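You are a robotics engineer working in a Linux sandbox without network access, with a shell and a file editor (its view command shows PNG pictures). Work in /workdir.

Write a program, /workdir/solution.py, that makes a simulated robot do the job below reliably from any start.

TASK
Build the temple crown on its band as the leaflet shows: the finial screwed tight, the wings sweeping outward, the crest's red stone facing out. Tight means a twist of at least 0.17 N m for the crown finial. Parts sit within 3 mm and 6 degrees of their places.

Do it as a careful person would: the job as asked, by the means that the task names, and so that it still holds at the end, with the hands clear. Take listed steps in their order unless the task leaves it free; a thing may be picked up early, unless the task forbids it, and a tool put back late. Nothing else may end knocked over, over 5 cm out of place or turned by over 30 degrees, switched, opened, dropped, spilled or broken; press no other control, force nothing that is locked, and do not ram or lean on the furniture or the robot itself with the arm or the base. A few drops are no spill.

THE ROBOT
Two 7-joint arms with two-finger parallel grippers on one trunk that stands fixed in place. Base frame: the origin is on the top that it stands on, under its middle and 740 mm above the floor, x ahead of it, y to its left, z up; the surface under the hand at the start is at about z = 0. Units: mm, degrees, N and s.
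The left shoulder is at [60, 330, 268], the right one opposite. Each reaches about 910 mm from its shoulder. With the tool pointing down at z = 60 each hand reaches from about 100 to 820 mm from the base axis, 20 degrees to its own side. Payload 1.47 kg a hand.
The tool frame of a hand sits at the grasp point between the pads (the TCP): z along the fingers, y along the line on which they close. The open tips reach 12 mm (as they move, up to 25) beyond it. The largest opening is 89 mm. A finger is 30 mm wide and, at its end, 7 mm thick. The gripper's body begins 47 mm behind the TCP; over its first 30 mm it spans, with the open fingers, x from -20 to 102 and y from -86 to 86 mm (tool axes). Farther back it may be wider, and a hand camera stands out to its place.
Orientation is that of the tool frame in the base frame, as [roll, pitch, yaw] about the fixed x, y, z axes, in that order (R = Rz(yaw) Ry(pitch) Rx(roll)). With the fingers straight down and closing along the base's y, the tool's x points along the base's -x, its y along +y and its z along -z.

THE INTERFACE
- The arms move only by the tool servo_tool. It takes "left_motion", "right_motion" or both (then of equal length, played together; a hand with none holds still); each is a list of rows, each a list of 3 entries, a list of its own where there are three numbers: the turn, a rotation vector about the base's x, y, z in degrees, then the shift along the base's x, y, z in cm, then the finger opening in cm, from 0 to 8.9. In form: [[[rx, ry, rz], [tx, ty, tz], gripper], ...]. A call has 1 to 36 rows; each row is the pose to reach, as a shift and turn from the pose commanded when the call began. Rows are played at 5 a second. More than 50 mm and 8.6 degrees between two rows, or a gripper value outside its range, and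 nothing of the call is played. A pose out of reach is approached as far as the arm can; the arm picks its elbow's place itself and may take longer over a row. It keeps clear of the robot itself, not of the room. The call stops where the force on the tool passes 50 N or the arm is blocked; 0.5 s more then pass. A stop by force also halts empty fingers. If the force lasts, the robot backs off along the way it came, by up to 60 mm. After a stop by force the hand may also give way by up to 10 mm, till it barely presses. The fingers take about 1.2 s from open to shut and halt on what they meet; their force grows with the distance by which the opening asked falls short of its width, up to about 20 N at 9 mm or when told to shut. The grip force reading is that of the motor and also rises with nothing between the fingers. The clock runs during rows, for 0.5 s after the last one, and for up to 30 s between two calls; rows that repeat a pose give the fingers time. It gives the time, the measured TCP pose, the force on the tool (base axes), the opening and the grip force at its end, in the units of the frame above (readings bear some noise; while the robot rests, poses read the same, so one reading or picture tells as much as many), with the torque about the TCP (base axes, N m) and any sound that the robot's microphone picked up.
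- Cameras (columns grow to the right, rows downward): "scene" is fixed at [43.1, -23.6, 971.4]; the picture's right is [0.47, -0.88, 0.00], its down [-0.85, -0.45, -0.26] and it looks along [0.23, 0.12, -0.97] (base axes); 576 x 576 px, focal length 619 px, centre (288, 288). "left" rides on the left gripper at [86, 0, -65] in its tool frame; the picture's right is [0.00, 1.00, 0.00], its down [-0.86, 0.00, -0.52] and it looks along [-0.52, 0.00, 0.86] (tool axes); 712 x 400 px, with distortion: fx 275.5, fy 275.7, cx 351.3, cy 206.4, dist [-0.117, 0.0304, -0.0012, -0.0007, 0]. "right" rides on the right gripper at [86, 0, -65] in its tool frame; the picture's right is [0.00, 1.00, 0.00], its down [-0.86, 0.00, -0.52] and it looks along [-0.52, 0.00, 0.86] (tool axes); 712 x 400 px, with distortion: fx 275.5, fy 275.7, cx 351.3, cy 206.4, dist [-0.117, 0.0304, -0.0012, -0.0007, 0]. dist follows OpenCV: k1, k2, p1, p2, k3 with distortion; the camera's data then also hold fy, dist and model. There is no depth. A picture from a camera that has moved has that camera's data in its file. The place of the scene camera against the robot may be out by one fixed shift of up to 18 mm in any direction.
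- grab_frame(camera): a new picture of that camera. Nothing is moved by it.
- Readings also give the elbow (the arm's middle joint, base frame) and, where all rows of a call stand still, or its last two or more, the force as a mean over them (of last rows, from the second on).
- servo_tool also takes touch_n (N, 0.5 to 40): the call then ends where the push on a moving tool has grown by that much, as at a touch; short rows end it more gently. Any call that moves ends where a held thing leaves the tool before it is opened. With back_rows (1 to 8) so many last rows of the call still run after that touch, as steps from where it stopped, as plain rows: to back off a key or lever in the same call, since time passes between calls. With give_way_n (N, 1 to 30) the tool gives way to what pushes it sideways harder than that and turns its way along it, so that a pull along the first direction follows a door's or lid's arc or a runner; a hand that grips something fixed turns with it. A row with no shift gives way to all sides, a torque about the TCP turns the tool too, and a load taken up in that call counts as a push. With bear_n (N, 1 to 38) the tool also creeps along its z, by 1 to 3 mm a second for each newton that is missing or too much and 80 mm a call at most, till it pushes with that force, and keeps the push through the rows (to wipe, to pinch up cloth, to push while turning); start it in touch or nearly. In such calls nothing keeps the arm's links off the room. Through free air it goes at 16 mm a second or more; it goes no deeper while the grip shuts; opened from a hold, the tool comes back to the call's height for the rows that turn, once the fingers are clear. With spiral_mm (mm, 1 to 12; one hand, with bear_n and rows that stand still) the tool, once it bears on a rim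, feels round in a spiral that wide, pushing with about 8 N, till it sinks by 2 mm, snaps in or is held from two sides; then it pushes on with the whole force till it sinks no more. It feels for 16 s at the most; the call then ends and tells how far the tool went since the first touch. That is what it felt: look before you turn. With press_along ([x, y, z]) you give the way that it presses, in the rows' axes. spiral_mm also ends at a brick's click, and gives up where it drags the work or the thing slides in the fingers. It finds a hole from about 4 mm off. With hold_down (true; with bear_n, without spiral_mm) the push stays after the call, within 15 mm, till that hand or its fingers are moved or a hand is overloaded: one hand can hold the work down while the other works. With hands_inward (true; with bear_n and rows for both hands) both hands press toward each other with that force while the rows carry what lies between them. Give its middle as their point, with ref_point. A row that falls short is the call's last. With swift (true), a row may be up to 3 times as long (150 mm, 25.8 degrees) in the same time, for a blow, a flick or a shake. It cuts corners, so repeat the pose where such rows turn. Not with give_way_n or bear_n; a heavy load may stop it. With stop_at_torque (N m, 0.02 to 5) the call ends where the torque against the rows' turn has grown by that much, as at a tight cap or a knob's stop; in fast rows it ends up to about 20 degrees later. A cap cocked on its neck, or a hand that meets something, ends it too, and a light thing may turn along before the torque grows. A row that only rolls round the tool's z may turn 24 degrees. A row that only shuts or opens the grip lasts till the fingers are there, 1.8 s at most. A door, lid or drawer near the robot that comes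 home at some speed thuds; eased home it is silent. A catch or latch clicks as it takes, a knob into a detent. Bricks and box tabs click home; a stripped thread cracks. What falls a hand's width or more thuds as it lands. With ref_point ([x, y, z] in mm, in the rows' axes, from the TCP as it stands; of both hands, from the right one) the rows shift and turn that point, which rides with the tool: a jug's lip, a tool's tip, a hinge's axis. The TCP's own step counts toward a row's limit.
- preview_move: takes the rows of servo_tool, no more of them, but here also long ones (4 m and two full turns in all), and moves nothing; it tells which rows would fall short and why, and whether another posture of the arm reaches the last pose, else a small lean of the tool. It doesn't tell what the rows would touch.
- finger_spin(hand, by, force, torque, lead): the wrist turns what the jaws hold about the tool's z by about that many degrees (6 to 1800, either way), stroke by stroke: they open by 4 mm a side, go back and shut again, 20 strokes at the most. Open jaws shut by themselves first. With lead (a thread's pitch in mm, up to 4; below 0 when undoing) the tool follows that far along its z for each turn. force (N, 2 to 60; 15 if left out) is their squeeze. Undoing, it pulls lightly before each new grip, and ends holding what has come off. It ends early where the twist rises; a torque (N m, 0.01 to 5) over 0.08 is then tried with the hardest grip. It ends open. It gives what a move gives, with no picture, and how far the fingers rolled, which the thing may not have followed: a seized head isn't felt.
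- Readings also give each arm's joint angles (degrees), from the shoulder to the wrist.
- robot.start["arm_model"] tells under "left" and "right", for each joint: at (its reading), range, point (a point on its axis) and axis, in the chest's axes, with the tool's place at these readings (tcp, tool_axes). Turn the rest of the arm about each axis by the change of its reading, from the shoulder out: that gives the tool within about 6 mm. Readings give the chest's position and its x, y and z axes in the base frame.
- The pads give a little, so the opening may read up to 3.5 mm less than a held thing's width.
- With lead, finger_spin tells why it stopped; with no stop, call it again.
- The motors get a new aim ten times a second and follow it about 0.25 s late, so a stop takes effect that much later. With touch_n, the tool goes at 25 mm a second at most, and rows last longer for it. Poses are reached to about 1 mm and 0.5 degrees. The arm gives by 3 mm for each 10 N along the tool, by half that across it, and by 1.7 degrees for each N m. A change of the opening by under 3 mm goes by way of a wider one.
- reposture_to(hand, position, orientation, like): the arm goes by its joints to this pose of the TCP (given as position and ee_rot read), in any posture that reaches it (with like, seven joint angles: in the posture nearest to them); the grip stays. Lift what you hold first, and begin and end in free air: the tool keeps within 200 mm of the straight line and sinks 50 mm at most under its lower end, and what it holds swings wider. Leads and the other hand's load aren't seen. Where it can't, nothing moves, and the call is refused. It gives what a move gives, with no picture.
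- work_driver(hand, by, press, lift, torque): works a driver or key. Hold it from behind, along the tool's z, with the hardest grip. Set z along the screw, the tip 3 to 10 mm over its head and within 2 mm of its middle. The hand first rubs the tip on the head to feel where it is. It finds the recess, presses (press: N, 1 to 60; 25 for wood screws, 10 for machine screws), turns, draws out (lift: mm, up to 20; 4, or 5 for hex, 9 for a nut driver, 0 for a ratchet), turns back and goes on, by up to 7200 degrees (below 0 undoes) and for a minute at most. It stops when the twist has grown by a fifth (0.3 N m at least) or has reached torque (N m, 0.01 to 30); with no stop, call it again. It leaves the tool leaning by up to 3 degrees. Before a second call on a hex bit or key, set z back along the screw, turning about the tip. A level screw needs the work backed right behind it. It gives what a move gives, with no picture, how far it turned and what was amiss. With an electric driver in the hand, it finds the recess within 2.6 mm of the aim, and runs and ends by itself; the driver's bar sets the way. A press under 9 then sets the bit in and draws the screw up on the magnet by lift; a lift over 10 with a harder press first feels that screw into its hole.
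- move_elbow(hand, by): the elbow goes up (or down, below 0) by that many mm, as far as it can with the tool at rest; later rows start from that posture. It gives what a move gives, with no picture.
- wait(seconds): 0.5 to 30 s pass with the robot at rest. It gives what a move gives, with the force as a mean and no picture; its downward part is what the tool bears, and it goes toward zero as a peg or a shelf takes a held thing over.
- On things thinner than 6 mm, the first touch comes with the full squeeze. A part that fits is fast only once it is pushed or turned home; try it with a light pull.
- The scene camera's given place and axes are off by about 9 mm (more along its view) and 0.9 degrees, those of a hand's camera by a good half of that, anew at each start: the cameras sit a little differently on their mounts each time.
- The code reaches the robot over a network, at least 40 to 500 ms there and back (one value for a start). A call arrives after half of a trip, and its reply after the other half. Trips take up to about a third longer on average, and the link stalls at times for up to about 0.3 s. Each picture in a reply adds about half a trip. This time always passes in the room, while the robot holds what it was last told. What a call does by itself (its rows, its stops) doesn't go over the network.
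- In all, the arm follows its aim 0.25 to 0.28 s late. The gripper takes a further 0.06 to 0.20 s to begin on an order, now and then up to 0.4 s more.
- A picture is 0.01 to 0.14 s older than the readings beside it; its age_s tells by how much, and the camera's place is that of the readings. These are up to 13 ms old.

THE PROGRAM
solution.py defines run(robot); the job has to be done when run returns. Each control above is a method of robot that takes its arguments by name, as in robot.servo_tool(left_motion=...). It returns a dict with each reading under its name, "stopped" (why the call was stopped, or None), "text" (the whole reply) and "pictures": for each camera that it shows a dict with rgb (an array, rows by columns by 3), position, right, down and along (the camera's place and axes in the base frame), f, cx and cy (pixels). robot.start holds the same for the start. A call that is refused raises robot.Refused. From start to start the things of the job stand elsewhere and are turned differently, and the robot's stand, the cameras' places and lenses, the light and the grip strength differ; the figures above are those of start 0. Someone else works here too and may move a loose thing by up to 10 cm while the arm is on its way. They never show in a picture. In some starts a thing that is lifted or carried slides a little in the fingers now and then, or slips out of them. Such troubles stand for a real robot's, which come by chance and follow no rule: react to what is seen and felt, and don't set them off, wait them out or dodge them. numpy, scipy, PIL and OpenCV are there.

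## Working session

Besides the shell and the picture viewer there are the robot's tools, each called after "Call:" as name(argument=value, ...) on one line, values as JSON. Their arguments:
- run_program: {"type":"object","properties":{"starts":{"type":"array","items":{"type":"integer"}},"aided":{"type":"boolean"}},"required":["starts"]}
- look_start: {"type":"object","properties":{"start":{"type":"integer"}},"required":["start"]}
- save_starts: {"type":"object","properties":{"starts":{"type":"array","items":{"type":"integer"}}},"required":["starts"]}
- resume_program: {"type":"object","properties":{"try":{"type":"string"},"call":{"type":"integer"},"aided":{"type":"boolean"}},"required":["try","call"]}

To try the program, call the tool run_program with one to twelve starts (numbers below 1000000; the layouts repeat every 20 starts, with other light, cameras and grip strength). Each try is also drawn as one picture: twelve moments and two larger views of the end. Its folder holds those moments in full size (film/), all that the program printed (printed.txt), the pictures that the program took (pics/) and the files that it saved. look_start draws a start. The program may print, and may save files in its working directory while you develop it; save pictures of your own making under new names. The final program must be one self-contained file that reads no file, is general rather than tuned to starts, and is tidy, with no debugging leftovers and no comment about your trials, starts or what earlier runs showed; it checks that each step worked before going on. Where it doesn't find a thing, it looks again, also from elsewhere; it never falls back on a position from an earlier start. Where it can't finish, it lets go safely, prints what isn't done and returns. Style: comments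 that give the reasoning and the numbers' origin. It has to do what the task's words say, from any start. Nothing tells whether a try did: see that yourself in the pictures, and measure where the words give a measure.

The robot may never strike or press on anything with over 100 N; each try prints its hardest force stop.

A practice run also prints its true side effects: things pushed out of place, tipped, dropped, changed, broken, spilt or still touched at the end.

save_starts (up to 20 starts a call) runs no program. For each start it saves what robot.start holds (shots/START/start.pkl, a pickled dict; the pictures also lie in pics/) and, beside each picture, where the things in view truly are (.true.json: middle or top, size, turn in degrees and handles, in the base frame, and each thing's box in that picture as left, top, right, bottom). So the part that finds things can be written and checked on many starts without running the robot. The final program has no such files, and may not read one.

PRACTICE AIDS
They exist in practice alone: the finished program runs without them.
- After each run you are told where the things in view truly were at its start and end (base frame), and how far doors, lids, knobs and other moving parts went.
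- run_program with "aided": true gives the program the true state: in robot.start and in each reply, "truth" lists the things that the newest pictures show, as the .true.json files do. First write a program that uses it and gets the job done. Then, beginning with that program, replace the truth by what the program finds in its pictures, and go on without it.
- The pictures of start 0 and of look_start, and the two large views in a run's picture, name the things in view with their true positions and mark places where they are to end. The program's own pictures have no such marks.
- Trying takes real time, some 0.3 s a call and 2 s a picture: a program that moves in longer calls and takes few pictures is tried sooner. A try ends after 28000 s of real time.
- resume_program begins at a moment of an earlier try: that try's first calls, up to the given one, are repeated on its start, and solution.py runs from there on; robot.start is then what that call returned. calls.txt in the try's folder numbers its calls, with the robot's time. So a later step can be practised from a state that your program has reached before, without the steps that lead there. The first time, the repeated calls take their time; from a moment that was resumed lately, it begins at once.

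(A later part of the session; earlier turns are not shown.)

```bash
cd /workdir && wc -l dev/src/* dev/trace.py dev/off.py && cat dev/build.sh && cat dev/src/10_geometry* dev/src/20_kinematics*
```

```text
  157 dev/src/10_geometry.py
   94 dev/src/20_kinematics.py
  233 dev/src/30_arm.py
  256 dev/src/40_edges.py
  168 dev/src/50_shapes.py
   61 dev/src/60_search.py
  234 dev/src/70_table.py
  311 dev/src/80_job.py
   90 dev/trace.py
   76 dev/off.py
 1680 total
#!/bin/bash
cd /workdir; cat dev/src/[1-9]*.py > dev/final.py
if [ "$1" = final ]; then cp dev/final.py solution.py; else cat dev/final.py dev/trace.py > solution.py; fi
python3 -c "import ast;ast.parse(open('/workdir/solution.py').read())" && wc -l solution.py
import collections
import functools
import itertools

import cv2
import numpy as np
from scipy.spatial.transform import Rotation

# --------------------------------------------------------------------------- geometry
# Lengths are in mm and angles in degrees. A pose is a 4 x 4 matrix.

X, Y, Z = np.eye(3)
inverse = np.linalg.inv


def unit(vectors):
    return vectors / np.maximum(np.linalg.norm(vectors, axis=-1, keepdims=True), 1e-9)


def wrap(angle):
    return (angle + 180) % 360 - 180


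def angle_between(a, b):
    return np.degrees(np.arctan2(np.linalg.norm(np.cross(a, b), axis=-1), np.sum(a * b, axis=-1)))


def heading_of(vector):
    return np.degrees(np.arctan2(vector[..., 1], vector[..., 0]))


def shifted(offset):
    pose = np.eye(4)
    pose[:3, 3] = offset
    return pose


def turned(rotation_vector):
    pose = np.eye(4)
    pose[:3, :3] = Rotation.from_rotvec(rotation_vector, degrees=True).as_matrix()
    return pose


def turn_of(pose):
    return Rotation.from_matrix(pose[..., :3, :3]).as_rotvec(degrees=True)


def swing(a, b):
    """The shortest turn that takes direction a to direction b."""
    return turned(unit(np.cross(a, b) + 1e-8 * X) * angle_between(a, b))


def place(pose):
    return pose[..., :3, 3]


def moved(pose, points):
    return points @ np.swapaxes(pose[..., :3, :3], -1, -2) + place(pose)[..., None, :]


def raised(pose, height):
    return shifted(Z * height) @ pose


def apart(pose, other):
    """The mm and the degrees between two poses."""
    return np.linalg.norm(place(pose) - place(other)), np.linalg.norm(turn_of(pose @ inverse(other)))


def between(start, goal, share):
    pose = turned(turn_of(goal @ inverse(start)) * share) @ start
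    pose[:3, 3] = place(start) + (place(goal) - place(start)) * share
    return pose


def pointing(heading, tilt):
    """Fingers down and camera side toward the heading; a tilt above 0 lifts the camera side."""
    return turned(Z * heading) @ turned(-Y * tilt) @ turned(X * 180)


def all_round(count, pose=np.eye(4)):
    """The pose turned about the vertical in equal steps."""
    return np.array([turned(Z * heading) @ pose for heading in np.arange(count) * 360 / count])


def grid(half_x, half_y, step):
    """Level offsets around the origin, as an array of rows, columns and coordinates."""
    x, y = np.meshgrid(np.arange(-half_x, half_x + 1e-3, step), np.arange(-half_y, half_y + 1e-3, step), indexing="ij")
    return np.stack([x, y, np.zeros_like(x)], axis=-1)


def spread(pose, offsets):
    poses = np.tile(pose, (offsets.size // 3, 1, 1))
    poses[:, :3, 3] += offsets.reshape(-1, 3)
    return poses


class Solid:
    """A box, or a cylinder about its own z, given by two opposite corners in some frame.

    A cylinder's radius may shrink by `taper` toward its top, which counts for distances only.
    """

    def __init__(self, low, high, cylinder=False, frame=np.eye(4), taper=0):
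        self.low, self.high, self.cylinder = np.minimum(low, high), np.maximum(low, high), cylinder
        self.frame, self.taper, self.half = frame, taper, (self.high - self.low) / 2
        self.middle, self.size = moved(frame, (self.high + self.low) / 2)[0], np.linalg.norm(self.half)

    def at(self, pose):
        return Solid(self.low, self.high, self.cylinder, pose @ self.frame, self.taper)

    def distance(self, points):
        x, y, z = np.moveaxis((points - self.middle) @ self.frame[:3, :3], -1, 0)
        if self.cylinder:
            x = np.hypot(x, y) - self.half[0] + self.taper * np.clip(0.5 + z / self.half[2] / 2, 0, 1)
            y = np.minimum(x, 0)
        else:
            x, y = np.abs(x) - self.half[0], np.abs(y) - self.half[1]
        z = np.abs(z) - self.half[2]
        outside = np.sqrt(np.maximum(x, 0) ** 2 + np.maximum(y, 0) ** 2 + np.maximum(z, 0) ** 2)
        return outside + np.minimum(np.maximum(np.maximum(x, y), z), 0)

    def hides(self, points, eye, margin):
        """Whether the solid, grown by the margin, lies between the eye and each point."""
        half = np.maximum(self.half + margin, 0.1)
        origin, ray = (points - self.middle) @ self.frame[:3, :3], (eye - points) @ self.frame[:3, :3] + 1e-9
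        middle, reach = -origin / ray, half / np.abs(ray)
        if self.cylinder:
            length = np.sum(ray[:, :2] ** 2, axis=1, keepdims=True)
            middle[:, :2] = -np.sum((origin * ray)[:, :2], axis=1, keepdims=True) / length
            room = half[0] ** 2 - np.sum((origin + middle * ray)[:, :2] ** 2, axis=1, keepdims=True)
            reach[:, :2] = np.sign(room) * np.sqrt(np.abs(room) / length)
        return np.maximum((middle - reach).max(axis=1), 0) < np.minimum((middle + reach).min(axis=1), 1)

    def surface(self, spacing):
        counts = np.ceil(2 * self.half / spacing).astype(int) + 1
        grid = np.array(list(itertools.product(*[np.linspace(-1, 1, n) for n in counts])))
        grid = grid[np.abs(grid).max(axis=1) == 1]
        if self.cylinder:
            grid[:, :2] = unit(grid[:, :2]) * np.abs(grid[:, :2]).max(axis=1, keepdims=True)
        return (grid * self.half) @ self.frame[:3, :3].T + self.middle


def column(radius, bottom, top, x=0, y=0, taper=0):
    return Solid([x - radius, y - radius, bottom], [x + radius, y + radius, top], cylinder=True, taper=taper)


def clearance(points, solids, margins=0, far=60.0):
    """The least distance, up to `far`, from each set of points (last but one axis) to any of the solids."""
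    least = np.full(points.shape[:-2], far)
    low, high = points.min(axis=-2), points.max(axis=-2)
    for solid in solids:
        near = solid.distance((low + high) / 2) - np.linalg.norm(high - low, axis=-1) / 2 < least + np.max(margins)
        if near.any():
            least[near] = np.minimum(least[near], (solid.distance(points[near]) - margins).min(axis=-1))
    return least


# --------------------------------------------------------------------------- the robot's shape

FULL_OPENING, PAD = 89, 15  # the pads reach this far to either side of the TCP
# The hand camera in the tool frame, as specified; columns: right, down, along, place.
CAMERA_MOUNT = shifted([86, 0, -65]) @ turned(-Y * 31.07) @ turned(Z * 90)


def fingertip(opening):
    """How far the tips reach past the TCP: they swing on 55 mm links, from 12 mm open to 25 mm shut."""
    return np.sqrt(55 ** 2 - (opening / 2 - 9) ** 2) - 30


def finger_solids(opening):
    """Pad, back, knuckle and links of both fingers in the tool frame, measured from pictures."""
    gap, tip, linkage = opening / 2, fingertip(opening), 54 + 0.4 * opening
    return [Solid([-width, side * gap, tip - back], [width, side * outer, tip - front])
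            for side in (1, -1)
            for width, outer, back, front in ((PAD, gap + 7, 41, 0), (9, gap + 14, 45, 8), (15, gap + 20, 60, 41),
                                              (8, gap + 30, 70, 48), (15, linkage, 100, 60))]


# The gripper's body in three steps and its plug; the camera and its stalk.
PALM = [Solid([-23, -54, -60], [23, 54, -45]), Solid([-33, -54, -100], [33, 54, -60]), column(42, -170, -100),
        Solid([-58, -20, -125], [-30, 20, -75])]
CAMERA_BODY = [Solid([70, -22, -92], [106, 22, -50]), Solid([33, -10, -125], [80, 10, -80])]
PALM_POINTS = np.vstack([solid.surface(18) for solid in PALM + CAMERA_BODY])


def hand_points(*openings):
    """Points on the hand's surface, with the fingers at each of the openings."""
    return np.vstack([PALM_POINTS] + [solid.surface(8 if solid.high[2] > -20 else 15)
                                      for opening in openings for solid in finger_solids(opening)])


LINK_RADIUS = 52
MAST = [column(50, 0, 60), Solid([-75, -28, 0], [68, 28, 105]), Solid([-80, -18, 0], [18, 18, 1000])]  # of the scene camera


class Chain:
    """The kinematics of one arm, from robot.start["arm_model"], for many postures at once."""

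    def __init__(self, model, chest):
        self.zero, self.limits = np.array(model["at"]), np.array(model["range"])
        self.limits[3, 0] = 42  # with less bend at the elbow, the robot counts the arm as stretched
        self.points = moved(chest, np.array(model["point"]))
        self.axes = unit(np.array(model["axis"])) @ chest[:3, :3].T
        tool = shifted(model["tcp"])
        tool[:3, :3] = Rotation.from_matrix(np.array(model["tool_axes"]).T).as_matrix()
        self.tool = chest @ tool

    def forward(self, joints):
        """The tool's poses, and a point on each joint's axis with that axis."""
        pose, points, axes = np.tile(np.eye(4), (len(joints), 1, 1)), [], []
        for point, axis, angle in zip(self.points, self.axes, (joints - self.zero).T):
            points.append(pose[:, :3, :3] @ point + place(pose))
            axes.append(pose[:, :3, :3] @ axis)
            step = np.tile(np.eye(4), (len(joints), 1, 1))
            step[:, :3, :3] = Rotation.from_rotvec(np.outer(angle, axis), degrees=True).as_matrix()
            step[:, :3, 3] = point - step[:, :3, :3] @ point
            pose = pose @ step
        return pose @ self.tool, np.stack(points, axis=1), np.stack(axes, axis=1)

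    def solve(self, goals):
        """Elbow-up postures for the goals, and the degrees that each has to spare at its joints' ends."""
        joints = np.tile([0.0, -10, 0, 120, 0, 70, 0], (len(goals), 1))
        wrists = place(goals) - 200 * goals[:, :3, 2]
        joints[:, 0] = heading_of(wrists - self.points[0]) * np.sign(self.axes[0, 2])
        # Damped least squares for the place and the direction of the tool. The freedom that is
        # left goes into keeping the upper arm (joint 3) and the forearm (joint 5) unrolled.
        unroll = np.diag([0, 0, 1, 0, 0.25, 0]) * 1e-3
        for _ in range(30):
            tool, points, axes = self.forward(joints)
            along = tool[:, None, :3, 2]
            jacobian = np.concatenate([np.cross(axes, place(tool)[:, None] - points) / 150,
                                       np.cross(axes, along)], axis=2)[:, :6]
            error = np.concatenate([(place(goals) - place(tool)) / 150, goals[:, :3, 2] - along[:, 0]], axis=1)
            normal = jacobian @ np.swapaxes(jacobian, 1, 2) + unroll + 2e-3 * np.eye(6)
            pull = jacobian @ error[..., None] - (np.radians(joints[:, :6]) @ unroll)[..., None]
            step = np.degrees(np.linalg.solve(normal, pull)[..., 0])
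            joints[:, :6] += step / np.maximum(1, np.abs(step).max(axis=1, keepdims=True) / 15)
        tool, _, axes = self.forward(joints)
        joints[:, 6] = np.sum(turn_of(goals @ inverse(tool)) * axes[:, 6], axis=1)
        spare = np.minimum(joints - self.limits[:, 0], self.limits[:, 1] - joints).min(axis=1)
        missed = np.linalg.norm(place(goals) - place(tool), axis=1) + angle_between(goals[:, :3, 2], tool[:, :3, 2])
        return joints, np.where(missed < 3, spare, -missed)

    def link_points(self, joints):
        """Points along the middle of the arm, from the elbow to the flange."""
        tool, points, _ = self.forward(joints)
        flange = place(tool) - 190 * tool[:, :3, 2]
        forearm = [points[:, 3] + (points[:, 5] - points[:, 3]) * share for share in np.linspace(0, 1, 6)]
        return np.stack(forearm + [points[:, 6], flange], axis=1)
```

```bash
cd /workdir && cat dev/src/30_arm* dev/src/40_edges*
```

```text
# --------------------------------------------------------------------------- moving an arm

TRAVEL_FLOOR = 205  # a hand crosses the table above this: the finished crown is 189 mm high


class Trouble(Exception):
    """A step did not work out. It may be tried again."""


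def still(opening, rows=1):
    return [[[0, 0, 0], [0, 0, 0], opening / 10]] * rows


def straight(start, goal, step=45, turn=8.4):
    """Poses up to the goal, within what one row may shift and turn (50 mm, 8.6 degrees)."""
    distance, angle = apart(start, goal)
    count = int(np.ceil(max(distance / step, angle / turn, 1)))
    return [between(start, goal, share) for share in np.linspace(0, 1, count + 1)[1:]]


def overhead(poses, points):
    """The poses, raised until the points, and a part hanging 50 mm under them, clear everything on the table."""
    poses = poses.copy()
    poses[:, 2, 3] = np.maximum(poses[:, 2, 3], TRAVEL_FLOOR + 50 - (poses[:, 2, :3] @ points.T).min(axis=1))
    return poses


class Arm:
    """One arm with its gripper and camera."""

    def __init__(self, robot, side):
        self.robot, self.side, self.reply = robot, side, robot.start
        chest = shifted(robot.start["chest position"])
        chest[:3, :3] = np.array(robot.start["chest axes"]).T
        self.chain = Chain(robot.start["arm_model"][side], chest)
        self.shoulder = self.chain.points[0]
        self.outward = np.sign(self.shoulder[1])
        self.column = column(LINK_RADIUS, 0, self.shoulder[2] + 62, *self.shoulder[:2])
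        self.opening = FULL_OPENING  # as ordered
        self.mount_error = np.eye(4)  # from the camera's given pose to its true one
        self.part = self.grips = self.held = None  # what the hand holds, how, and its pose in the tool frame
        self.partner = None
        self.missed = []  # poses that turned out to be out of reach

    def reading(self, name):
        return np.array(self.reply[f"{self.side}_{name}"], float)

    @property
    def pose(self):
        pose = shifted(self.reading("position"))
        pose[:3, :3] = Rotation.from_euler("xyz", self.reading("ee_rot"), degrees=True).as_matrix()
        return pose

    @property
    def width(self):
        return float(np.clip(self.reading("width"), 0, FULL_OPENING))

    @property
    def stopped(self):
        return self.reply["stopped"]

    def holds(self):
        """The pads give, but never down to nothing, even on a 4 mm plate."""
        return self.part is not None and self.width > 1.5

    def hand_solids(self):
        return [solid.at(self.pose) for solid in PALM + finger_solids(self.width)]

    def solids(self):
        joints = self.reading("joint angles")[None]
        # The upper arm leaves the shoulder sideways, along the second joint's axis.
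        side = self.chain.forward(joints)[2][0, 1]
        links = np.vstack([self.shoulder, self.shoulder + 130 * side, self.chain.link_points(joints)[0]])
        return (self.hand_solids() + [solid.at(self.pose) for solid in CAMERA_BODY]
                + [column(LINK_RADIUS, 0, np.linalg.norm(b - a)).at(shifted(a) @ swing(Z, b - a))
                   for a, b in zip(links, links[1:])])

    def load_solids(self):
        return [solid.at(self.pose @ self.held) for solid in self.part.solids] if self.part else []

    def room(self, poses, joints, points, solids):
        """The clearance of hand and links, less a margin that grows away from the fingertips."""
        margins = 0.5 + 0.05 * np.maximum(np.linalg.norm(points, axis=1) - 30, 0)
        return np.minimum(clearance(moved(poses, points), solids, margins),
                          clearance(self.chain.link_points(joints), solids, LINK_RADIUS + 5))

    def leeway(self, poses, joints, points):
        """How far hand and links stay out of the room that the robot, by preview_move, keeps round its own body."""
        hand, links = moved(poses, points[::3]), self.chain.link_points(joints)
        other = [self.partner.column] + self.partner.solids()
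        return np.min([np.minimum(clearance(hand, solids, hand_gap), clearance(links, solids, link_gap))
                       for solids, hand_gap, link_gap in ((MAST, 5, 55), ([self.column], 40, 40), (other, 50, 100))], 0)

    def merit(self, poses, points, solids, floors=(), slack=0):
        """How comfortable each pose is, up to 12; -inf where it is out of reach or, by over `slack`, out of room.

        The fingertips may come right down to the floors.
        """
        above = overhead(poses, points)
        (joints, spare), (joints_above, spare_above) = self.chain.solve(poses), self.chain.solve(above)
        spare, merits = np.minimum(spare, spare_above), np.full(len(poses), -np.inf)
        for missed in self.missed:
            spare[(np.linalg.norm(place(poses) - place(missed), axis=1) < 40)
                  & (np.linalg.norm(turn_of(poses @ inverse(missed)), axis=1) < 25)] = 0
        usable = np.flatnonzero((spare > 1) & (np.abs(joints[:, 6] - joints_above[:, 6]) < 180))
        for some in np.array_split(usable, len(usable) // 100 + 1):  # a few at a time, to spare memory
            room = self.room(poses[some], joints[some], points, solids) + slack
            room[self.room(poses[some], joints[some], points, floors) + slack < -0.55] = 0
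            leeway = np.minimum(self.leeway(poses[some], joints[some], points),
                                self.leeway(above[some], joints_above[some], points))
            shares = np.clip([room / 4, spare[some] / 25, leeway / 40], 0, 1)
            merits[some] = np.where(shares.min(axis=0) > 0, 4 * np.sqrt(shares).sum(axis=0), -np.inf)
        return merits

    def call(self, control, **arguments):
        try:
            self.reply = getattr(self.robot, control)(**arguments)
        except self.robot.Refused as refusal:
            raise Trouble(f"{control} was refused: {refusal}")

    def rows(self, rows, **options):
        self.call("servo_tool", **{self.side + "_motion": rows}, **options)

    def rows_for(self, path, origin):
        return [[turn_of(pose @ inverse(origin)).tolist(), ((place(pose) - place(origin)) / 10).tolist(),
                 self.opening / 10] for pose in path]

    def play(self, path, **options):
        """Follows the poses until the path ends or the robot stops."""
        origin = self.pose
        for first in range(0, len(path), 36):
            piece = path[first:first + 36]
            self.rows(self.rows_for(piece, origin), **options)
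            origin = piece[-1]
            if self.stopped:
                return

    def glide(self, goal, step=25, **options):
        self.play(straight(self.pose, goal, step), **options)

    def set_opening(self, opening):
        self.opening = float(np.clip(opening, 0, FULL_OPENING))
        self.rows(still(self.opening))

    def settle(self, goal):
        """Joint friction leaves a move up to 1.5 mm off; damped corrections bring that under 0.4 mm."""
        for _ in range(6):
            error = place(goal) - place(self.pose)
            if np.linalg.norm(error[:2]) < 0.4 and abs(error[2]) < 1 and apart(self.pose, goal)[1] < 0.7:
                return
            self.glide(between(self.pose, goal, 0.7))

    def route(self, goal, solids):
        """Poses with their postures that lead to the goal by steady turns of the joints, clear of everything."""
        points = hand_points(max(self.width, self.opening))[::2]
        if self.part:
            points = np.vstack([points, moved(self.held, self.part.points)])
        solids = solids + self.partner.load_solids() + [column(2000, 0, TRAVEL_FLOOR - 25)]
        start, end = self.reading("joint angles"), self.chain.solve(goal[None])[0][0]
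        middle = self.chain.forward((start + end)[None] / 2)[0][0]
        outward = unit((place(middle) - self.shoulder) * [1, 1, 0])
        detours = np.array([shifted(Z * up + outward * out) @ middle
                            for up in (0, 50, 110, 180) for out in (0, 70, -70, 140, -140)])
        routes = [[(goal, end)]] + [[(pose, joints), (goal, end)]
                                    for pose, joints, spare in zip(detours, *self.chain.solve(detours)) if spare > 3]
        rooms = []
        for route in routes:
            postures = [start] + [joints for _, joints in route]
            joints = np.vstack([np.linspace(a, b, 20) for a, b in zip(postures, postures[1:])])[1:-1]
            poses = self.chain.forward(joints)[0]
            rooms.append(min(self.room(poses, joints, points, solids).min(), self.leeway(poses, joints, points).min()))
            if rooms[-1] > 10:
                break
        return routes[np.argmax(rooms)] if max(rooms) > -5 else []

    def travel(self, goal, solids):
        """Goes up, across above everything on the table, and down to the goal.

        Crossing by rows would let the elbow drift, so the arm crosses by its joints, into the posture planned for.
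        """
        up, over = overhead(np.array([self.pose, goal]), hand_points(self.width))
        if apart(self.pose, up)[0] > 10:
            self.glide(up, 45)
            self.check_unstopped()
        route = self.route(over, solids)
        for pose, joints in route:
            angles = Rotation.from_matrix(pose[:3, :3]).as_euler("xyz", degrees=True)
            try:
                self.call("reposture_to", hand=self.side, position=place(pose).tolist(), orientation=angles.tolist(),
                          like=joints.tolist())
            except Trouble:
                break
            self.check_unstopped()
        if apart(self.pose, over)[0] < 10 < apart(self.pose, goal)[0]:
            self.glide(goal, 45)
            self.check_unstopped()
        distance, angle = apart(self.pose, goal)
        if distance > 12 or angle > 4:
            self.missed.append(goal)
            raise Trouble(f"the {self.side} arm cannot reach its goal")

    def check_unstopped(self):
        if self.stopped:
            raise Trouble(f"the {self.side} arm was stopped on its way: {self.stopped}")

    def park(self, solids):
        """Moves out to the arm's own side, which leaves the whole board to the other one."""
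        goal = shifted(self.shoulder * [1, 1, 0] + [170, 440 * self.outward, 290]) @ pointing(30 * self.outward, 0)
        if apart(self.pose, goal)[0] > 20:
            self.travel(goal, solids)

    def look(self):
        self.rows(still(self.opening, 2))  # a picture is older than its readings, so the hand has to be at rest
        picture = self.robot.grab_frame(camera=self.side)["pictures"][self.side]
        return View(picture, self, self.pose, self.hand_solids() + self.partner.solids())

    def look_at(self, target, heading, tilt, distance, solids):
        """A picture of the target from the pose asked for or a comfortable one near it; None if there is none."""
        changes = np.array(list(itertools.product((0, 12, -12, 25, -25, 40, -40), (0, 10, -10, -20), (0, 40))))
        poses = []
        for turn, lean, back in changes:
            tool = pointing(heading + turn, tilt + lean)
            poses.append(shifted(target - moved(tool @ CAMERA_MOUNT, Z * (distance + back))[0]) @ tool)
        everything = solids + [column(2000, 0, TRAVEL_FLOOR - 45)] + self.partner.load_solids()
        merits = self.merit(np.array(poses), hand_points(FULL_OPENING), everything) - np.abs(changes).sum(axis=1) / 15
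        if not np.isfinite(merits.max()):
            return None
        self.travel(poses[np.argmax(merits)], solids)
        if self.opening < FULL_OPENING:
            self.set_opening(FULL_OPENING)
        return self.look()


# --------------------------------------------------------------------------- shapes as a camera sees them

# A tone is a mix of red, green and blue that is higher inside an edge than outside it.
BRIGHT = np.array([0.1, 0.7, 0.2])  # little red, so that the red felt counts as dark
GOLDEN = np.array([0.3, 0.8, -1.1])
GREY = np.array([-1.2, 0.8, 0.4])  # grey against the red felt
EITHER = np.zeros(3)  # any change of colour will do
PLATE = 4  # the thickness of fan, wings and crest


def edge_samples(points, tangents, first, second, tone, sharp):
    """Rows of: point, tangent, normals of the two faces that meet there, tone, and whether it is a crease.

    A smooth edge shows only where it is the silhouette; a crease shows whenever its first face does.
    """
    columns = np.broadcast_arrays(points, unit(tangents), unit(first), unit(second), tone, np.full(3, float(sharp)))
    return np.concatenate(columns, axis=-1).reshape(-1, 18)[:, :16]


def line(a, b, first, second, tone, spacing=2.0):
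    a, b = np.array(a, float), np.array(b, float)
    count = max(1, int(np.linalg.norm(b - a) / spacing))
    return edge_samples(a + np.outer((np.arange(count) + 0.5) / count, b - a), b - a, first, second, tone, True)


def rectangle(centre, half_x, half_y, tone, spacing=2.0):
    """The rim of a level face."""
    return np.vstack([line(centre + out * depth - along * (length - 1), centre + out * depth + along * (length - 1),
                           Z, out, tone, spacing)
                      for out, depth, along, length in ((X, half_x, Y, half_y), (-X, half_x, Y, half_y),
                                                        (Y, half_y, X, half_x), (-Y, half_y, X, half_x))])


def spokes(count):
    angles = np.arange(count) * 2 * np.pi / count
    return np.stack([np.cos(angles), np.sin(angles), np.zeros(count)], axis=1)


def rim(radius, height, tone, up=1, side=(1, 0)):
    """The round edge of a level face that looks up (or down); side is the normal of the wall, (out, up)."""
    out = spokes(int(np.clip(radius * 3, 16, 100)))
    return edge_samples(out * radius + Z * height, np.cross(Z, out), Z * up, out * side[0] + Z * side[1], tone, True)


def wall(profile, tone):
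    """The silhouette of a turned surface; the profile lists (radius, height) from the bottom upward."""
    profile, out, half_step = np.array(profile, float), spokes(60), np.tan(np.pi / 60)
    around, slopes = np.cross(Z, out), unit(np.diff(profile, axis=0))
    normals = [out * rise - Z * spread for spread, rise in slopes]
    samples = [edge_samples(out * radius + Z * height, around, below, above, tone, False)
               for (radius, height), below, above in zip(profile[1:], normals, normals[1:])
               if np.cross(below[0], above[0])[1] < 0]  # a hollow is never a silhouette
    for low, high, (spread, rise), normal in zip(profile, profile[1:], slopes, normals):
        count = max(1, round(np.linalg.norm(high - low) / 2))
        skew = around * half_step * rise
        samples += [edge_samples(out * radius + Z * height, out * spread + Z * rise, normal + skew, normal - skew,
                                 tone, False)
                    for radius, height in low + np.outer((np.arange(count) + 0.5) / count, high - low)]
    return np.vstack(samples)


def cutout(corners, tone):
    """The silhouette of a plate in the x-z plane; its corners (x, z) run anticlockwise from the tab."""
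    corners = np.array([[x, 0, z] for x, z in corners], float)
    edges = np.vstack([line(a + face * PLATE / 2, b + face * PLATE / 2, face, np.cross(Y, b - a), tone)
                       for a, b in zip(corners, corners[1:]) for face in (Y, -Y)])
    edges[:, 15] = 0
    return edges


class Shape:
    """Edges for finding a thing in pictures, solids that enclose it, and cores that can hide its own edges."""

    def __init__(self, name, edges, solids, cores=()):
        self.name, self.edges, self.solids, self.cores = name, np.vstack(edges), solids, cores
        self.points = np.vstack([solid.surface(7) for solid in solids] or [np.zeros(3)])
        self.middle = (self.points.min(axis=0) + self.points.max(axis=0)) / 2

    def covers(self, pose):
        """Solids that are sure to be there when the shape is at this pose."""
        return []

    def outline(self, eye):
        """The edges that show from the eye (in the shape's frame): points, tangents, outward directions, tones."""
        points, tangents, first, second, tones = (self.edges[:, k:k + 3] for k in range(0, 15, 3))
        sight = unit(eye - points)
        sees_first, sees_second = np.sum(first * sight, axis=1) > 0, np.sum(second * sight, axis=1) > 0
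        crease = sees_first & sees_second & (self.edges[:, 15] > 0)
        shown = np.flatnonzero((crease | (sees_first != sees_second))
                               & (np.abs(np.sum(tangents * sight, axis=1)) < 0.95))
        for core in self.cores:
            shown = shown[~core.hides(points[shown], eye, -0.6)]
        off_first = second - first * np.sum(first * second, axis=1, keepdims=True)
        outward = np.where(crease[:, None], off_first, first + second)[shown]
        across = unit(np.cross(tangents[shown], sight[shown]))
        return points[shown], tangents[shown], across * np.sign(np.sum(across * outward, axis=1))[:, None], tones[shown]


class Thing:
    """A shape at a pose. `doubt` is how far the pose may be off: mm along, then degrees about the axes of `axes`."""

    def __init__(self, shape, pose, doubt=(0,) * 6, axes=None):
        self.shape, self.pose, self.doubt = shape, pose, np.array(doubt, float)
        self.axes = shifted(self.middle) if axes is None else axes
        self.support = 0.0  # the share of its edges that the last fit found in the pictures

    @property
    def middle(self):
        return moved(self.pose, self.shape.middle)[0]

    def solids(self):
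        return [solid.at(self.pose) for solid in self.shape.solids]


class View:
    """A picture from the camera of an arm, with the tool's pose at the time, or else from the scene camera."""

    def __init__(self, picture, arm=None, tool=None, hiders=()):
        self.picture, self.arm, self.tool, self.hiders = picture, arm, tool, hiders
        self.rgb = cv2.GaussianBlur(picture["rgb"].astype(np.float32), (0, 0), 0.6)

    @property
    def camera(self):
        if self.arm is None:
            return np.vstack([np.array([self.picture[key] for key in ("right", "down", "along", "position")]).T,
                              [0, 0, 0, 1]])
        # The tool's reading is good to 0.2 mm; the place that comes with a picture only to 1 mm.
        return self.tool @ CAMERA_MOUNT @ self.arm.mount_error

    def project(self, points):
        """Pixel positions, by OpenCV's lens model; points far outside the picture get one outside it."""
        camera, lens = self.camera, self.picture
        local = (points - place(camera)) @ camera[:3, :3]
        depth = np.maximum(local[..., 2], 1e-3)
        x, y = np.clip(local[..., 0] / depth, -2.5, 2.5), np.clip(local[..., 1] / depth, -2.5, 2.5)
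        k1, k2, p1, p2, k3 = lens.get("dist", np.zeros(5))
        r2 = x * x + y * y
        gain = 1 + r2 * (k1 + r2 * (k2 + r2 * k3))
        return np.stack([lens["f"] * (x * gain + 2 * p1 * x * y + p2 * (r2 + 2 * x * x)) + lens["cx"],
                         lens.get("fy", lens["f"]) * (y * gain + p1 * (r2 + 2 * y * y) + 2 * p2 * x * y) + lens["cy"]],
                        axis=-1)

    def grain(self, point):
        """The pixels that count as one at that point: from nearer than 200 mm, a shape's own errors outweigh them."""
        return max(1.0, 200 / np.linalg.norm(place(self.camera) - point))

    def frames(self, points):
        pixels = self.project(points)
        return np.all((pixels > 6) & (pixels < np.array(self.rgb.shape[1::-1]) - 7), axis=-1)

    def shows(self, points, others=()):
        """Whether the points are in the picture with no finger or other solid in front of them."""
        shown, eye, solids = self.frames(points), place(self.camera), [*self.hiders, *others]
        if shown.any() and solids:
            # Only a solid whose bounding ball reaches into the cone of sight needs the exact test.
            sight = points[shown].mean(axis=0) - eye
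            balls = np.array([solid.middle for solid in solids]) - eye
            spans = np.array([solid.size + 1 for solid in solids]) / np.linalg.norm(balls, axis=1)
            gaps = angle_between(balls, sight) - np.degrees(np.arcsin(np.minimum(spans, 1)))
            for k in np.flatnonzero(gaps < angle_between(points[shown] - eye, sight).max()):
                shown[shown] = ~solids[k].hides(points[shown], eye, 1.0)
        return shown

    def expects(self, shape, pose, others):
        """The shape's edges that should show: points, their pixels per mm outward, normals in the picture, tones."""
        points, tangents, outward, tones = shape.outline(moved(inverse(pose), place(self.camera))[0])
        shown = self.shows(moved(pose, points), [*others, *shape.covers(pose)])
        points, tangents, outward = moved(pose, points[shown]), tangents[shown], outward[shown] @ pose[:3, :3].T
        pixels = self.project(points)
        normals = unit(self.project(points + tangents @ pose[:3, :3].T * 0.1) - pixels)[:, ::-1] * [1, -1]
        rates = np.sum((self.project(points + outward * 0.1) - pixels) * normals, axis=1, keepdims=True) / 0.1
        return points, outward * np.abs(rates), normals * np.sign(rates), tones[shown]

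    def colours(self, pixels):
        grid = pixels.reshape(len(pixels), -1, 2).astype(np.float32)
        found = cv2.remap(self.rgb, grid, None, cv2.INTER_LINEAR, borderMode=cv2.BORDER_REPLICATE)
        return found.reshape(pixels.shape[:-1] + (3,))


def edge_strength(inner, outer, tones):
    """The step of the tone from outside to inside, as a share of the brightness there."""
    step = inner - outer
    toned = np.where(np.any(tones != 0, axis=-1), np.sum(step * tones, axis=-1), np.linalg.norm(step, axis=-1) / 1.5)
    return toned, toned / ((inner + outer).mean(axis=-1) / 2 + 30)


def firmness(contrast):
    """0 for grain and soft shading, 1 for a clear edge."""
    return np.clip((contrast - 0.03) / 0.12, 0, 1)


def match_edges(thing, view, reach, others=()):
    """Searches across each expected edge, up to `reach` grains, for the real one.

    Returns the edge points, the grains that the edge moves per mm of each, the grains that it is off,
    and how firmly it was found.
    """
    points, rates, normals, tones = view.expects(thing.shape, thing.pose, others)
    if not len(points):
        return points, rates, np.zeros(0), np.zeros(0)
    pixels, along = view.project(points), normals[:, ::-1] * [1, -1]
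    grain = view.grain(points.mean(axis=0))
    reach *= grain
    offsets = np.arange(-reach - 1.5, reach + 1.6, 0.5)
    profiles = np.mean([view.colours((pixels + along * side)[:, None] + normals[:, None] * offsets[:, None])
                        for side in (-1, 0, 1)], axis=0)
    step, contrast = edge_strength(profiles[:, :-4], profiles[:, 4:], tones[:, None])
    before, peak, after, offsets = step[:, :-2], step[:, 1:-1], step[:, 2:], offsets[3:-3]
    firm = firmness(contrast[:, 1:-1]) * (peak >= before) * (peak > after)
    best = np.arange(len(points)), np.argmax(firm * (np.abs(contrast[:, 1:-1]) ** 0.5)
                                             * np.exp(-(offsets / reach) ** 2), axis=1)
    fraction = (after[best] - before[best]) / np.maximum(2 * (2 * peak[best] - before[best] - after[best]), 1e-6)
    return points, rates / grain, (offsets[best[1]] + 0.5 * np.clip(fraction, -0.5, 0.5)) / grain, firm[best]


MOUNT_DOUBT = np.array([8, 8, 8, 0.7, 0.7, 0.7])  # mm and degrees by which a camera may sit off its mount


def nudged(pose, axes, change):
    return axes @ shifted(change[:3]) @ turned(change[3:]) @ inverse(axes) @ pose


def fit(things, views, reaches, calibrate=(), others=()):
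    """Moves the things, and the mounts of the cameras named, until the shapes' edges lie on the pictures' edges.

    This is Gauss-Newton with the doubts as priors. The search narrows from one reach to the next.
    """
    doubt = np.concatenate([thing.doubt for thing in things] + [MOUNT_DOUBT for _ in calibrate])
    origins = [thing.pose for thing in things] + [arm.mount_error for arm in calibrate]
    change = np.zeros(len(doubt))
    for reach in reaches:
        normal, pull = np.zeros((len(doubt),) * 2), np.zeros(len(doubt))
        for number, thing in enumerate(things):
            blockers = list(others) + [solid for other in things if other is not thing for solid in other.solids()]
            found = expected = 0
            for view in views:
                points, rates, offsets, firm = match_edges(thing, view, reach, blockers)
                found, expected = found + np.sum(firm * np.exp(-offsets ** 2)), expected + len(points)
                jacobian = np.zeros((len(points), len(doubt)))
                movers = [(number, thing.axes, 1)] + [(len(things) + k, view.camera, -1)
                                                      for k, arm in enumerate(calibrate) if arm is view.arm]
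                for k, axes, sign in movers:
                    levers = np.radians(np.cross(points - place(axes), rates))
                    jacobian[:, 6 * k:6 * k + 6] = sign * np.hstack([rates @ axes[:3, :3], levers @ axes[:3, :3]])
                weights = firm / (1 + (offsets / (reach / 3)) ** 2) ** 2
                normal += jacobian.T @ (jacobian * weights[:, None])
                pull += jacobian.T @ (offsets * weights)
            thing.support = found / max(expected, 20)
        prior = 1 / np.maximum(doubt, 1e-4) ** 2
        change += np.linalg.solve(normal + np.diag(prior), pull - prior * change)
        for thing, origin, step in zip(things, origins, change.reshape(-1, 6)):
            thing.pose = nudged(origin, thing.axes, step)
        for arm, origin, step in zip(calibrate, origins[len(things):], change.reshape(-1, 6)[len(things):]):
            arm.mount_error = origin @ nudged(np.eye(4), np.eye(4), step)
```

```bash
cd /workdir && cat dev/src/50_shapes* dev/src/60_search*
```

```text
# --------------------------------------------------------------------------- the board and the crown
# All sizes were measured from calibrated hand camera pictures. A part's frame is at its foot, z up.

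BOARD_TOP, BOARD_HALF = 12, np.array([160, 320])
BOARD = Shape("board", [rectangle(Z * BOARD_TOP, 149.9, 309.9, -BRIGHT, 10),
                        rectangle(Z * 11.2, 159.8, 319.7, BRIGHT, 10)], [])
FLOORS = [column(2000, -100, 0), Solid([*-BOARD_HALF, -100], [*BOARD_HALF, BOARD_TOP])]
# Room left for what stands round the board: the leaflet leans back behind it, a heaped basket is to its left
# and folded shirts are to its right.
SURROUNDINGS = [Solid([0, -900, -100], [400, 900, 400], frame=shifted(X * 170) @ turned(Y * 33)),
                Solid([-170, 322, 0], [400, 900, 70]), Solid([-170, 335, 0], [400, 900, 160]),
                Solid([-170, -900, 0], [400, -325, 50])]
HOLDER = Solid([-15, -9, 0], [15, 9, 13])  # the wooden block that a plate stands in, in the plate's frame
HOLDER_FLOOR = 2  # above the felt

# The band's frame is level with the table, 12 mm under its bed. The crest's socket is toward -y.
ROD_TOP, SOCKET_TOP, SOCKET_FLOOR = 158, 60, 47
SOCKETS = [(0, 40, 12.4), (47.5, 0, 9.4), (-47.5, 0, 9.4), (0, -40, 9.4)]  # x, y, half the length
SOCKET_STONE = np.array([0, -46, 52])
BAND_RIMS = [rim(35.1, 64.9, BRIGHT), rim(75.1, 32.8, GREY), wall([(2.6, 75), (2.6, 140)], EITHER)]
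SOCKET_RIMS = [edges for x, y, half in SOCKETS
               for edges in (rectangle(np.array([x, y, SOCKET_TOP - 0.3]), half, 5.25, BRIGHT),
                             rectangle(np.array([x, y, SOCKET_TOP + 0.2]), half - 2.9, 2.35, -BRIGHT))]
BED, DRUM, ROD = column(75, BOARD_TOP, 33), column(35.5, 33, 65), column(3, 65, ROD_TOP)
SOCKET_BODIES = [Solid([x - half, y - 5.25, 44], [x + half, y + 5.25, SOCKET_TOP]) for x, y, half in SOCKETS]


class Grips:
    """Ways to hold a part that all find it equally wide: tool poses in its frame, each with a cost."""

    def __init__(self, width, poses_and_costs, margin=13):
        self.width = width
        self.poses, self.costs = (np.array(values) for values in zip(*poses_and_costs))
        self.approach = min(width + 2 * margin, FULL_OPENING)  # the opening that goes down over it
        # The tower leaves a finger hardly any room behind a plate's face.
        self.release = min(width + (5 if width == PLATE else 9), FULL_OPENING)


class Part(Shape):
    """A shape that can be handled: a flat one, or else a turned one.

    Its `grips` are firm; its `pinches` use only a corner of the pads, for when it has fallen over.
    """

    def __init__(self, name, edges, solids, cores, grips, pinches, flat):
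        super().__init__(name, edges, solids, cores)
        self.grips, self.pinches, self.flat = grips, pinches, flat
        self.spins = all_round(1 if flat else 24)  # the turns that leave it the same

    def in_holder(self, pose):
        """Nothing else keeps a plate upright on the board."""
        return self.flat and pose[2, 2] > 0.98 and pose[2, 3] < BOARD_TOP + 8

    def covers(self, pose):
        return [HOLDER.at(pose)] if self.in_holder(pose) else []

    def standing(self):
        """The usual postures; the holders are square to the board."""
        return all_round(4 if self.flat else 1)

    def tumbled(self):
        """All postures, in steps of about 20 degrees."""
        leans = [lean for tilt in range(0, 181, 20)
                 for lean in all_round(max(1, round(18 * np.sin(np.radians(tilt)))), turned(Y * tilt))]
        if not self.flat:
            return leans
        return [lean @ turn for lean in leans for turn in all_round(20, turned(X * 90))]


def grip_at(point, orientation, width, side, depth):
    """The tool pose that has the point `depth` behind the fingertips and `side` off the pads' middle."""
    return shifted(point) @ orientation @ shifted([-side, 0, depth - fingertip(width)])


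def round_part(name, edges, solids, cores, waist):
    """A turned part, held across its widest ring, `waist` above its foot."""
    width, grips = 2 * solids[0].half[0], []
    for tilt in (0, 15, -15, 30, -30, 40, -40, 50, -50, 60, -60):
        # The waist is as far inside both edges of the pad as leaves the pad's corner 2.5 mm above the foot.
        inset = (waist - 2.5) / (np.cos(np.radians(tilt)) + abs(np.sin(np.radians(tilt))))
        side = np.sign(tilt) * (inset - PAD)
        grips.append((grip_at(Z * waist, pointing(0, tilt), width, side, inset), abs(tilt) / 12))
    pinches = [(grip_at(Z * waist, pointing(0, tilt), width, side, depth), 24 / min(depth, PAD - abs(side)))
               for tilt in range(-165, 181, 15) for side in (-11, -7, -3, 3, 7, 11) for depth in (4, 8)]
    return Part(name, edges, solids, cores, [Grips(width, grips)], [Grips(width, pinches, margin=7)], flat=False)


def tier(name, profile):
    (base, _), (bulge, waist), _, (top, height) = profile
    edges = [rim(top, height, BRIGHT, side=(1, 0.4)), rim(3.2, height, -BRIGHT), wall(profile, EITHER),
             rim(base, 0, BRIGHT, up=-1)[::2], rim(3.2, 0, -BRIGHT, up=-1)]
    solids = [column(bulge, 0, waist), column(bulge, waist, height, taper=bulge - top - 0.5)]
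    return round_part(name, edges, solids, [column(top, 0, height)], waist)


def slab(left, right, bottom, top):
    return Solid([left, -PLATE / 2, bottom], [right, PLATE / 2, top])


def face_grips(points):
    """Pads on a plate's faces, over one of the points (x, z). Over the tab it is least apt to swivel."""
    return Grips(PLATE, [(grip_at([x, 0, z], pointing(heading, tilt), PLATE, side, 10),
                          np.hypot(2 * x, z - 30) / 20 + abs(side) / 10 + abs(tilt) / 30)
                         for (x, z), heading, tilt, side
                         in itertools.product(points, (0, 180), range(-60, 61, 10), (-7, 0, 7))])


def edge_grips(width, x, z):
    """Pads on a plate's edges, across the point (x, z)."""
    return Grips(width, [(grip_at([x, 0, z], pointing(heading, tilt), width, side, 10), abs(side) / 10 + abs(tilt) / 20)
                         for heading, tilt, side in itertools.product((90, -90), range(-70, 71, 10), (-7, 0, 7))])


def edge_pinches(width, x, z, skews):
    """The same on lines turned by the skews, with the pads' corners dipping only a little past the plate's middle."""
    pinches = []
    for skew, heading, tilt, dip in itertools.product(skews, (90, -90), (30, 45, 60, 70, 90), (0.5, 1.7, 4, 8)):
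        # The plate's middle cuts a corner off the pad; the point goes half-way along that cut.
        along_tip = min(dip / np.cos(np.radians(tilt)), 2 * PAD)
        depth = (dip - along_tip / 2 * np.cos(np.radians(tilt))) / np.sin(np.radians(tilt))
        for sign in (1, -1):
            orientation = turned(Y * skew) @ pointing(heading, sign * tilt)
            pinches.append((grip_at([x, 0, z], orientation, width, sign * (PAD - along_tip / 2), depth),
                            12 / (1 + dip) + abs(skew) / 10))
    return Grips(width, pinches, margin=6)


def plate(name, corners, tab, tone, solids, grips, pinches):
    """A flat ornament on a 14 mm tab; `tab` is half its width."""
    edges = [cutout([(-tab, 0), (tab, 0), (tab, 14), *corners, (-tab, 14), (-tab, 0)], tone)]
    return Part(name, edges, solids + [slab(-tab, tab, 0, 14)], [], grips, [pinches], flat=True)


LARGE = tier("large tier", [(28.2, 0), (29.2, 13), (26.3, 24.4), (24, 31)])
MEDIUM = tier("medium tier", [(22, 0), (23, 12.4), (20.4, 20.8), (18, 27)])
SMALL = tier("small tier", [(15.8, 0), (16.6, 10.4), (13.9, 17.6), (11.6, 23)])
FINIAL_BODY = [column(12.2, 0, 13), column(7.1, 13, 29)]
FINIAL_PROFILE = [(0, 0), (12.2, 0), (12.2, 13), (7.1, 16.8), (10, 25), (7, 30), (3.2, 36), (0.6, 42)]
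FINIAL = round_part("finial", [wall(FINIAL_PROFILE, GOLDEN)], FINIAL_BODY + [column(10, 18, 30), column(5, 30, 42)],
                    FINIAL_BODY, 9)
FAN = plate("fan", [(40.8 * np.sin(a), 53.1 - 40.8 * np.cos(a)) for a in np.radians(np.linspace(17, 343, 45))], 9,
            EITHER, [column(40.8, -PLATE / 2, PLATE / 2).at(shifted(Z * 53.1) @ turned(X * 90))],
            [edge_grips(81.6, 0, 53.1), face_grips([(-20, 74), (20, 74)])], edge_pinches(81.6, 0, 53.1, (0, 25, -25)))
# A wing sweeps toward its +x.
WING = plate("wing", [(10, 14), (16, 23.2), (20.8, 42), (23, 64.5), (3, 56), (-9, 42), (-12, 27), (-8.8, 14)], 6,
             GOLDEN, [slab(-12, 17, 14, 28), slab(-11, 22, 28, 48), slab(-3, 23, 48, 57), slab(8, 23, 57, 64)],
             [face_grips([(6, 40), (12, 48), (13, 54)])], edge_pinches(28.6, 3.9, 33.8, [13]))
CREST_SIDE = [(9.8, 14), (16.8, 24), (19.2, 35.6), (14.4, 49.3)]
CREST = plate("crest", CREST_SIDE + [(0, 68.6)] + [(-x, z) for x, z in CREST_SIDE[::-1]], 6, GOLDEN,
              [slab(-19, 19, 14, 50), slab(-12, 12, 50, 59), slab(-5, 5, 59, 68)],
              [face_grips([(-11, 48), (-7, 53), (7, 53), (11, 48)]), edge_grips(38.4, 0, 35.6)],
              edge_pinches(38.4, 0, 35.6, [0]))
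CREST_STONE = np.array([0, -2.5, 37])

# The leaflet's steps, with each part's seat in the band's frame. The stone and the wings' tips point outward.
FLIP = turned(Z * 180)
STEPS = [(LARGE, shifted(Z * 66)), (MEDIUM, shifted(Z * 97)), (SMALL, shifted(Z * 124)), (FINIAL, shifted(Z * 147)),
         (FAN, shifted([0, 40, SOCKET_FLOOR])), (WING, shifted([47.5, 0, SOCKET_FLOOR])),
         (WING, shifted([-47.5, 0, SOCKET_FLOOR]) @ FLIP), (CREST, shifted([0, -40, SOCKET_FLOOR]))]
THREAD_LENGTH, THREAD_PITCH = 6.5, 1.5  # the finial meets the thread this far above its seat


def band_shape(mounted, with_sockets=True):
    """The band, partly hidden by the parts on it. Without its sockets and plates it looks the same all round."""
    solids = [DRUM, ROD] + SOCKET_BODIES * with_sockets + [solid.at(seat) for part, seat in mounted
                                                           for solid in part.solids if with_sockets or not part.flat]
    return Shape("band", BAND_RIMS + SOCKET_RIMS * with_sockets, solids, solids)


# --------------------------------------------------------------------------- finding things

def likeness(shape, poses, view, others):
    """For poses that differ by a small shift: how much of the shape's outline the picture shows there, 0 to 1."""
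    middle = poses[len(poses) // 2]
    points, _, normals, tones = view.expects(shape, middle, others)
    if not len(points):
        return np.zeros(len(poses))
    some = slice(None, None, len(points) // 40 + 1)
    pixels = view.project(points[some] + (place(poses) - place(middle))[:, None])
    across = 2 * view.grain(place(middle)) * normals[some]
    contrast = edge_strength(view.colours(pixels - across), view.colours(pixels + across), tones[some])[1]
    return firmness(contrast / 2).sum(axis=1) / max(len(points[some]), 20)


def best_views(views, point, others, count):
    """Views that show the point from about 200 mm away, and from directions that differ."""
    views = [view for view in views if view.shows(point[None], others)[0]]
    sights, chosen = np.array([place(view.camera) - point for view in views]).reshape(-1, 3), []
    faults = np.abs(np.log(np.linalg.norm(sights, axis=1) / 200))
    for _ in range(min(count, len(views))):
        best = np.argmin(faults)
        chosen.append(views[best])
        faults += np.exp(-angle_between(sights, sights[best]) / 20)
        faults[best] = np.inf
    return chosen


def search(shape, guesses, doubt, others=(), tries=3, axes=None):
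    """The best fit of the shape from the likeliest guesses. A guess is an array of shifted poses with its views."""
    rivals = [(np.zeros(len(poses)), poses, views) for poses, views in guesses if views]
    for k in range(max([len(views) for _, views in guesses])):
        rivals = sorted([(scores + likeness(shape, poses, views[k % len(views)], others), poses, views)
                         for scores, poses, views in rivals], key=lambda rival: -rival[0].max())
        if k:  # one picture may mislead; from the second on, the worse two thirds drop out with each
            rivals = rivals[:max(len(rivals) // 3, 3 * tries)]
    best = Thing(shape, np.eye(4))
    for scores, poses, views in rivals[:tries]:
        thing = Thing(shape, poses[np.argmax(scores)], doubt, axes)
        fit([thing], views, (4, 3, 2, 1.5), others=others)
        best = max(best, thing, key=lambda candidate: candidate.support)
    return best


def stone_side(pose, stone, beside, views, others):
    """Above 0 if a red stone is at that point of the -y side, below 0 if it is on the far side, 0 if unseen.

    Gold and silver both mirror the red felt, so the stone's redness is weighed against the metal `beside` mm away.
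    """
    seen = []
    for side, frame in ((1, pose), (-1, pose @ FLIP)):
        points = moved(frame, stone + np.outer([0, -beside, beside], X))
        for view in views:
            facing = unit(place(view.camera) - points[0]) @ -frame[:3, 1]
            if facing > 0.25 and view.shows(points - frame[:3, 1] * 2, others).all():
                colours = view.colours(view.project(points))
                green = colours[:, 1] / (colours[:, 0] + 10)
                seen.append(side * (green[1:].min() - green[0] - 0.1) * facing)
    return sum(seen)
```

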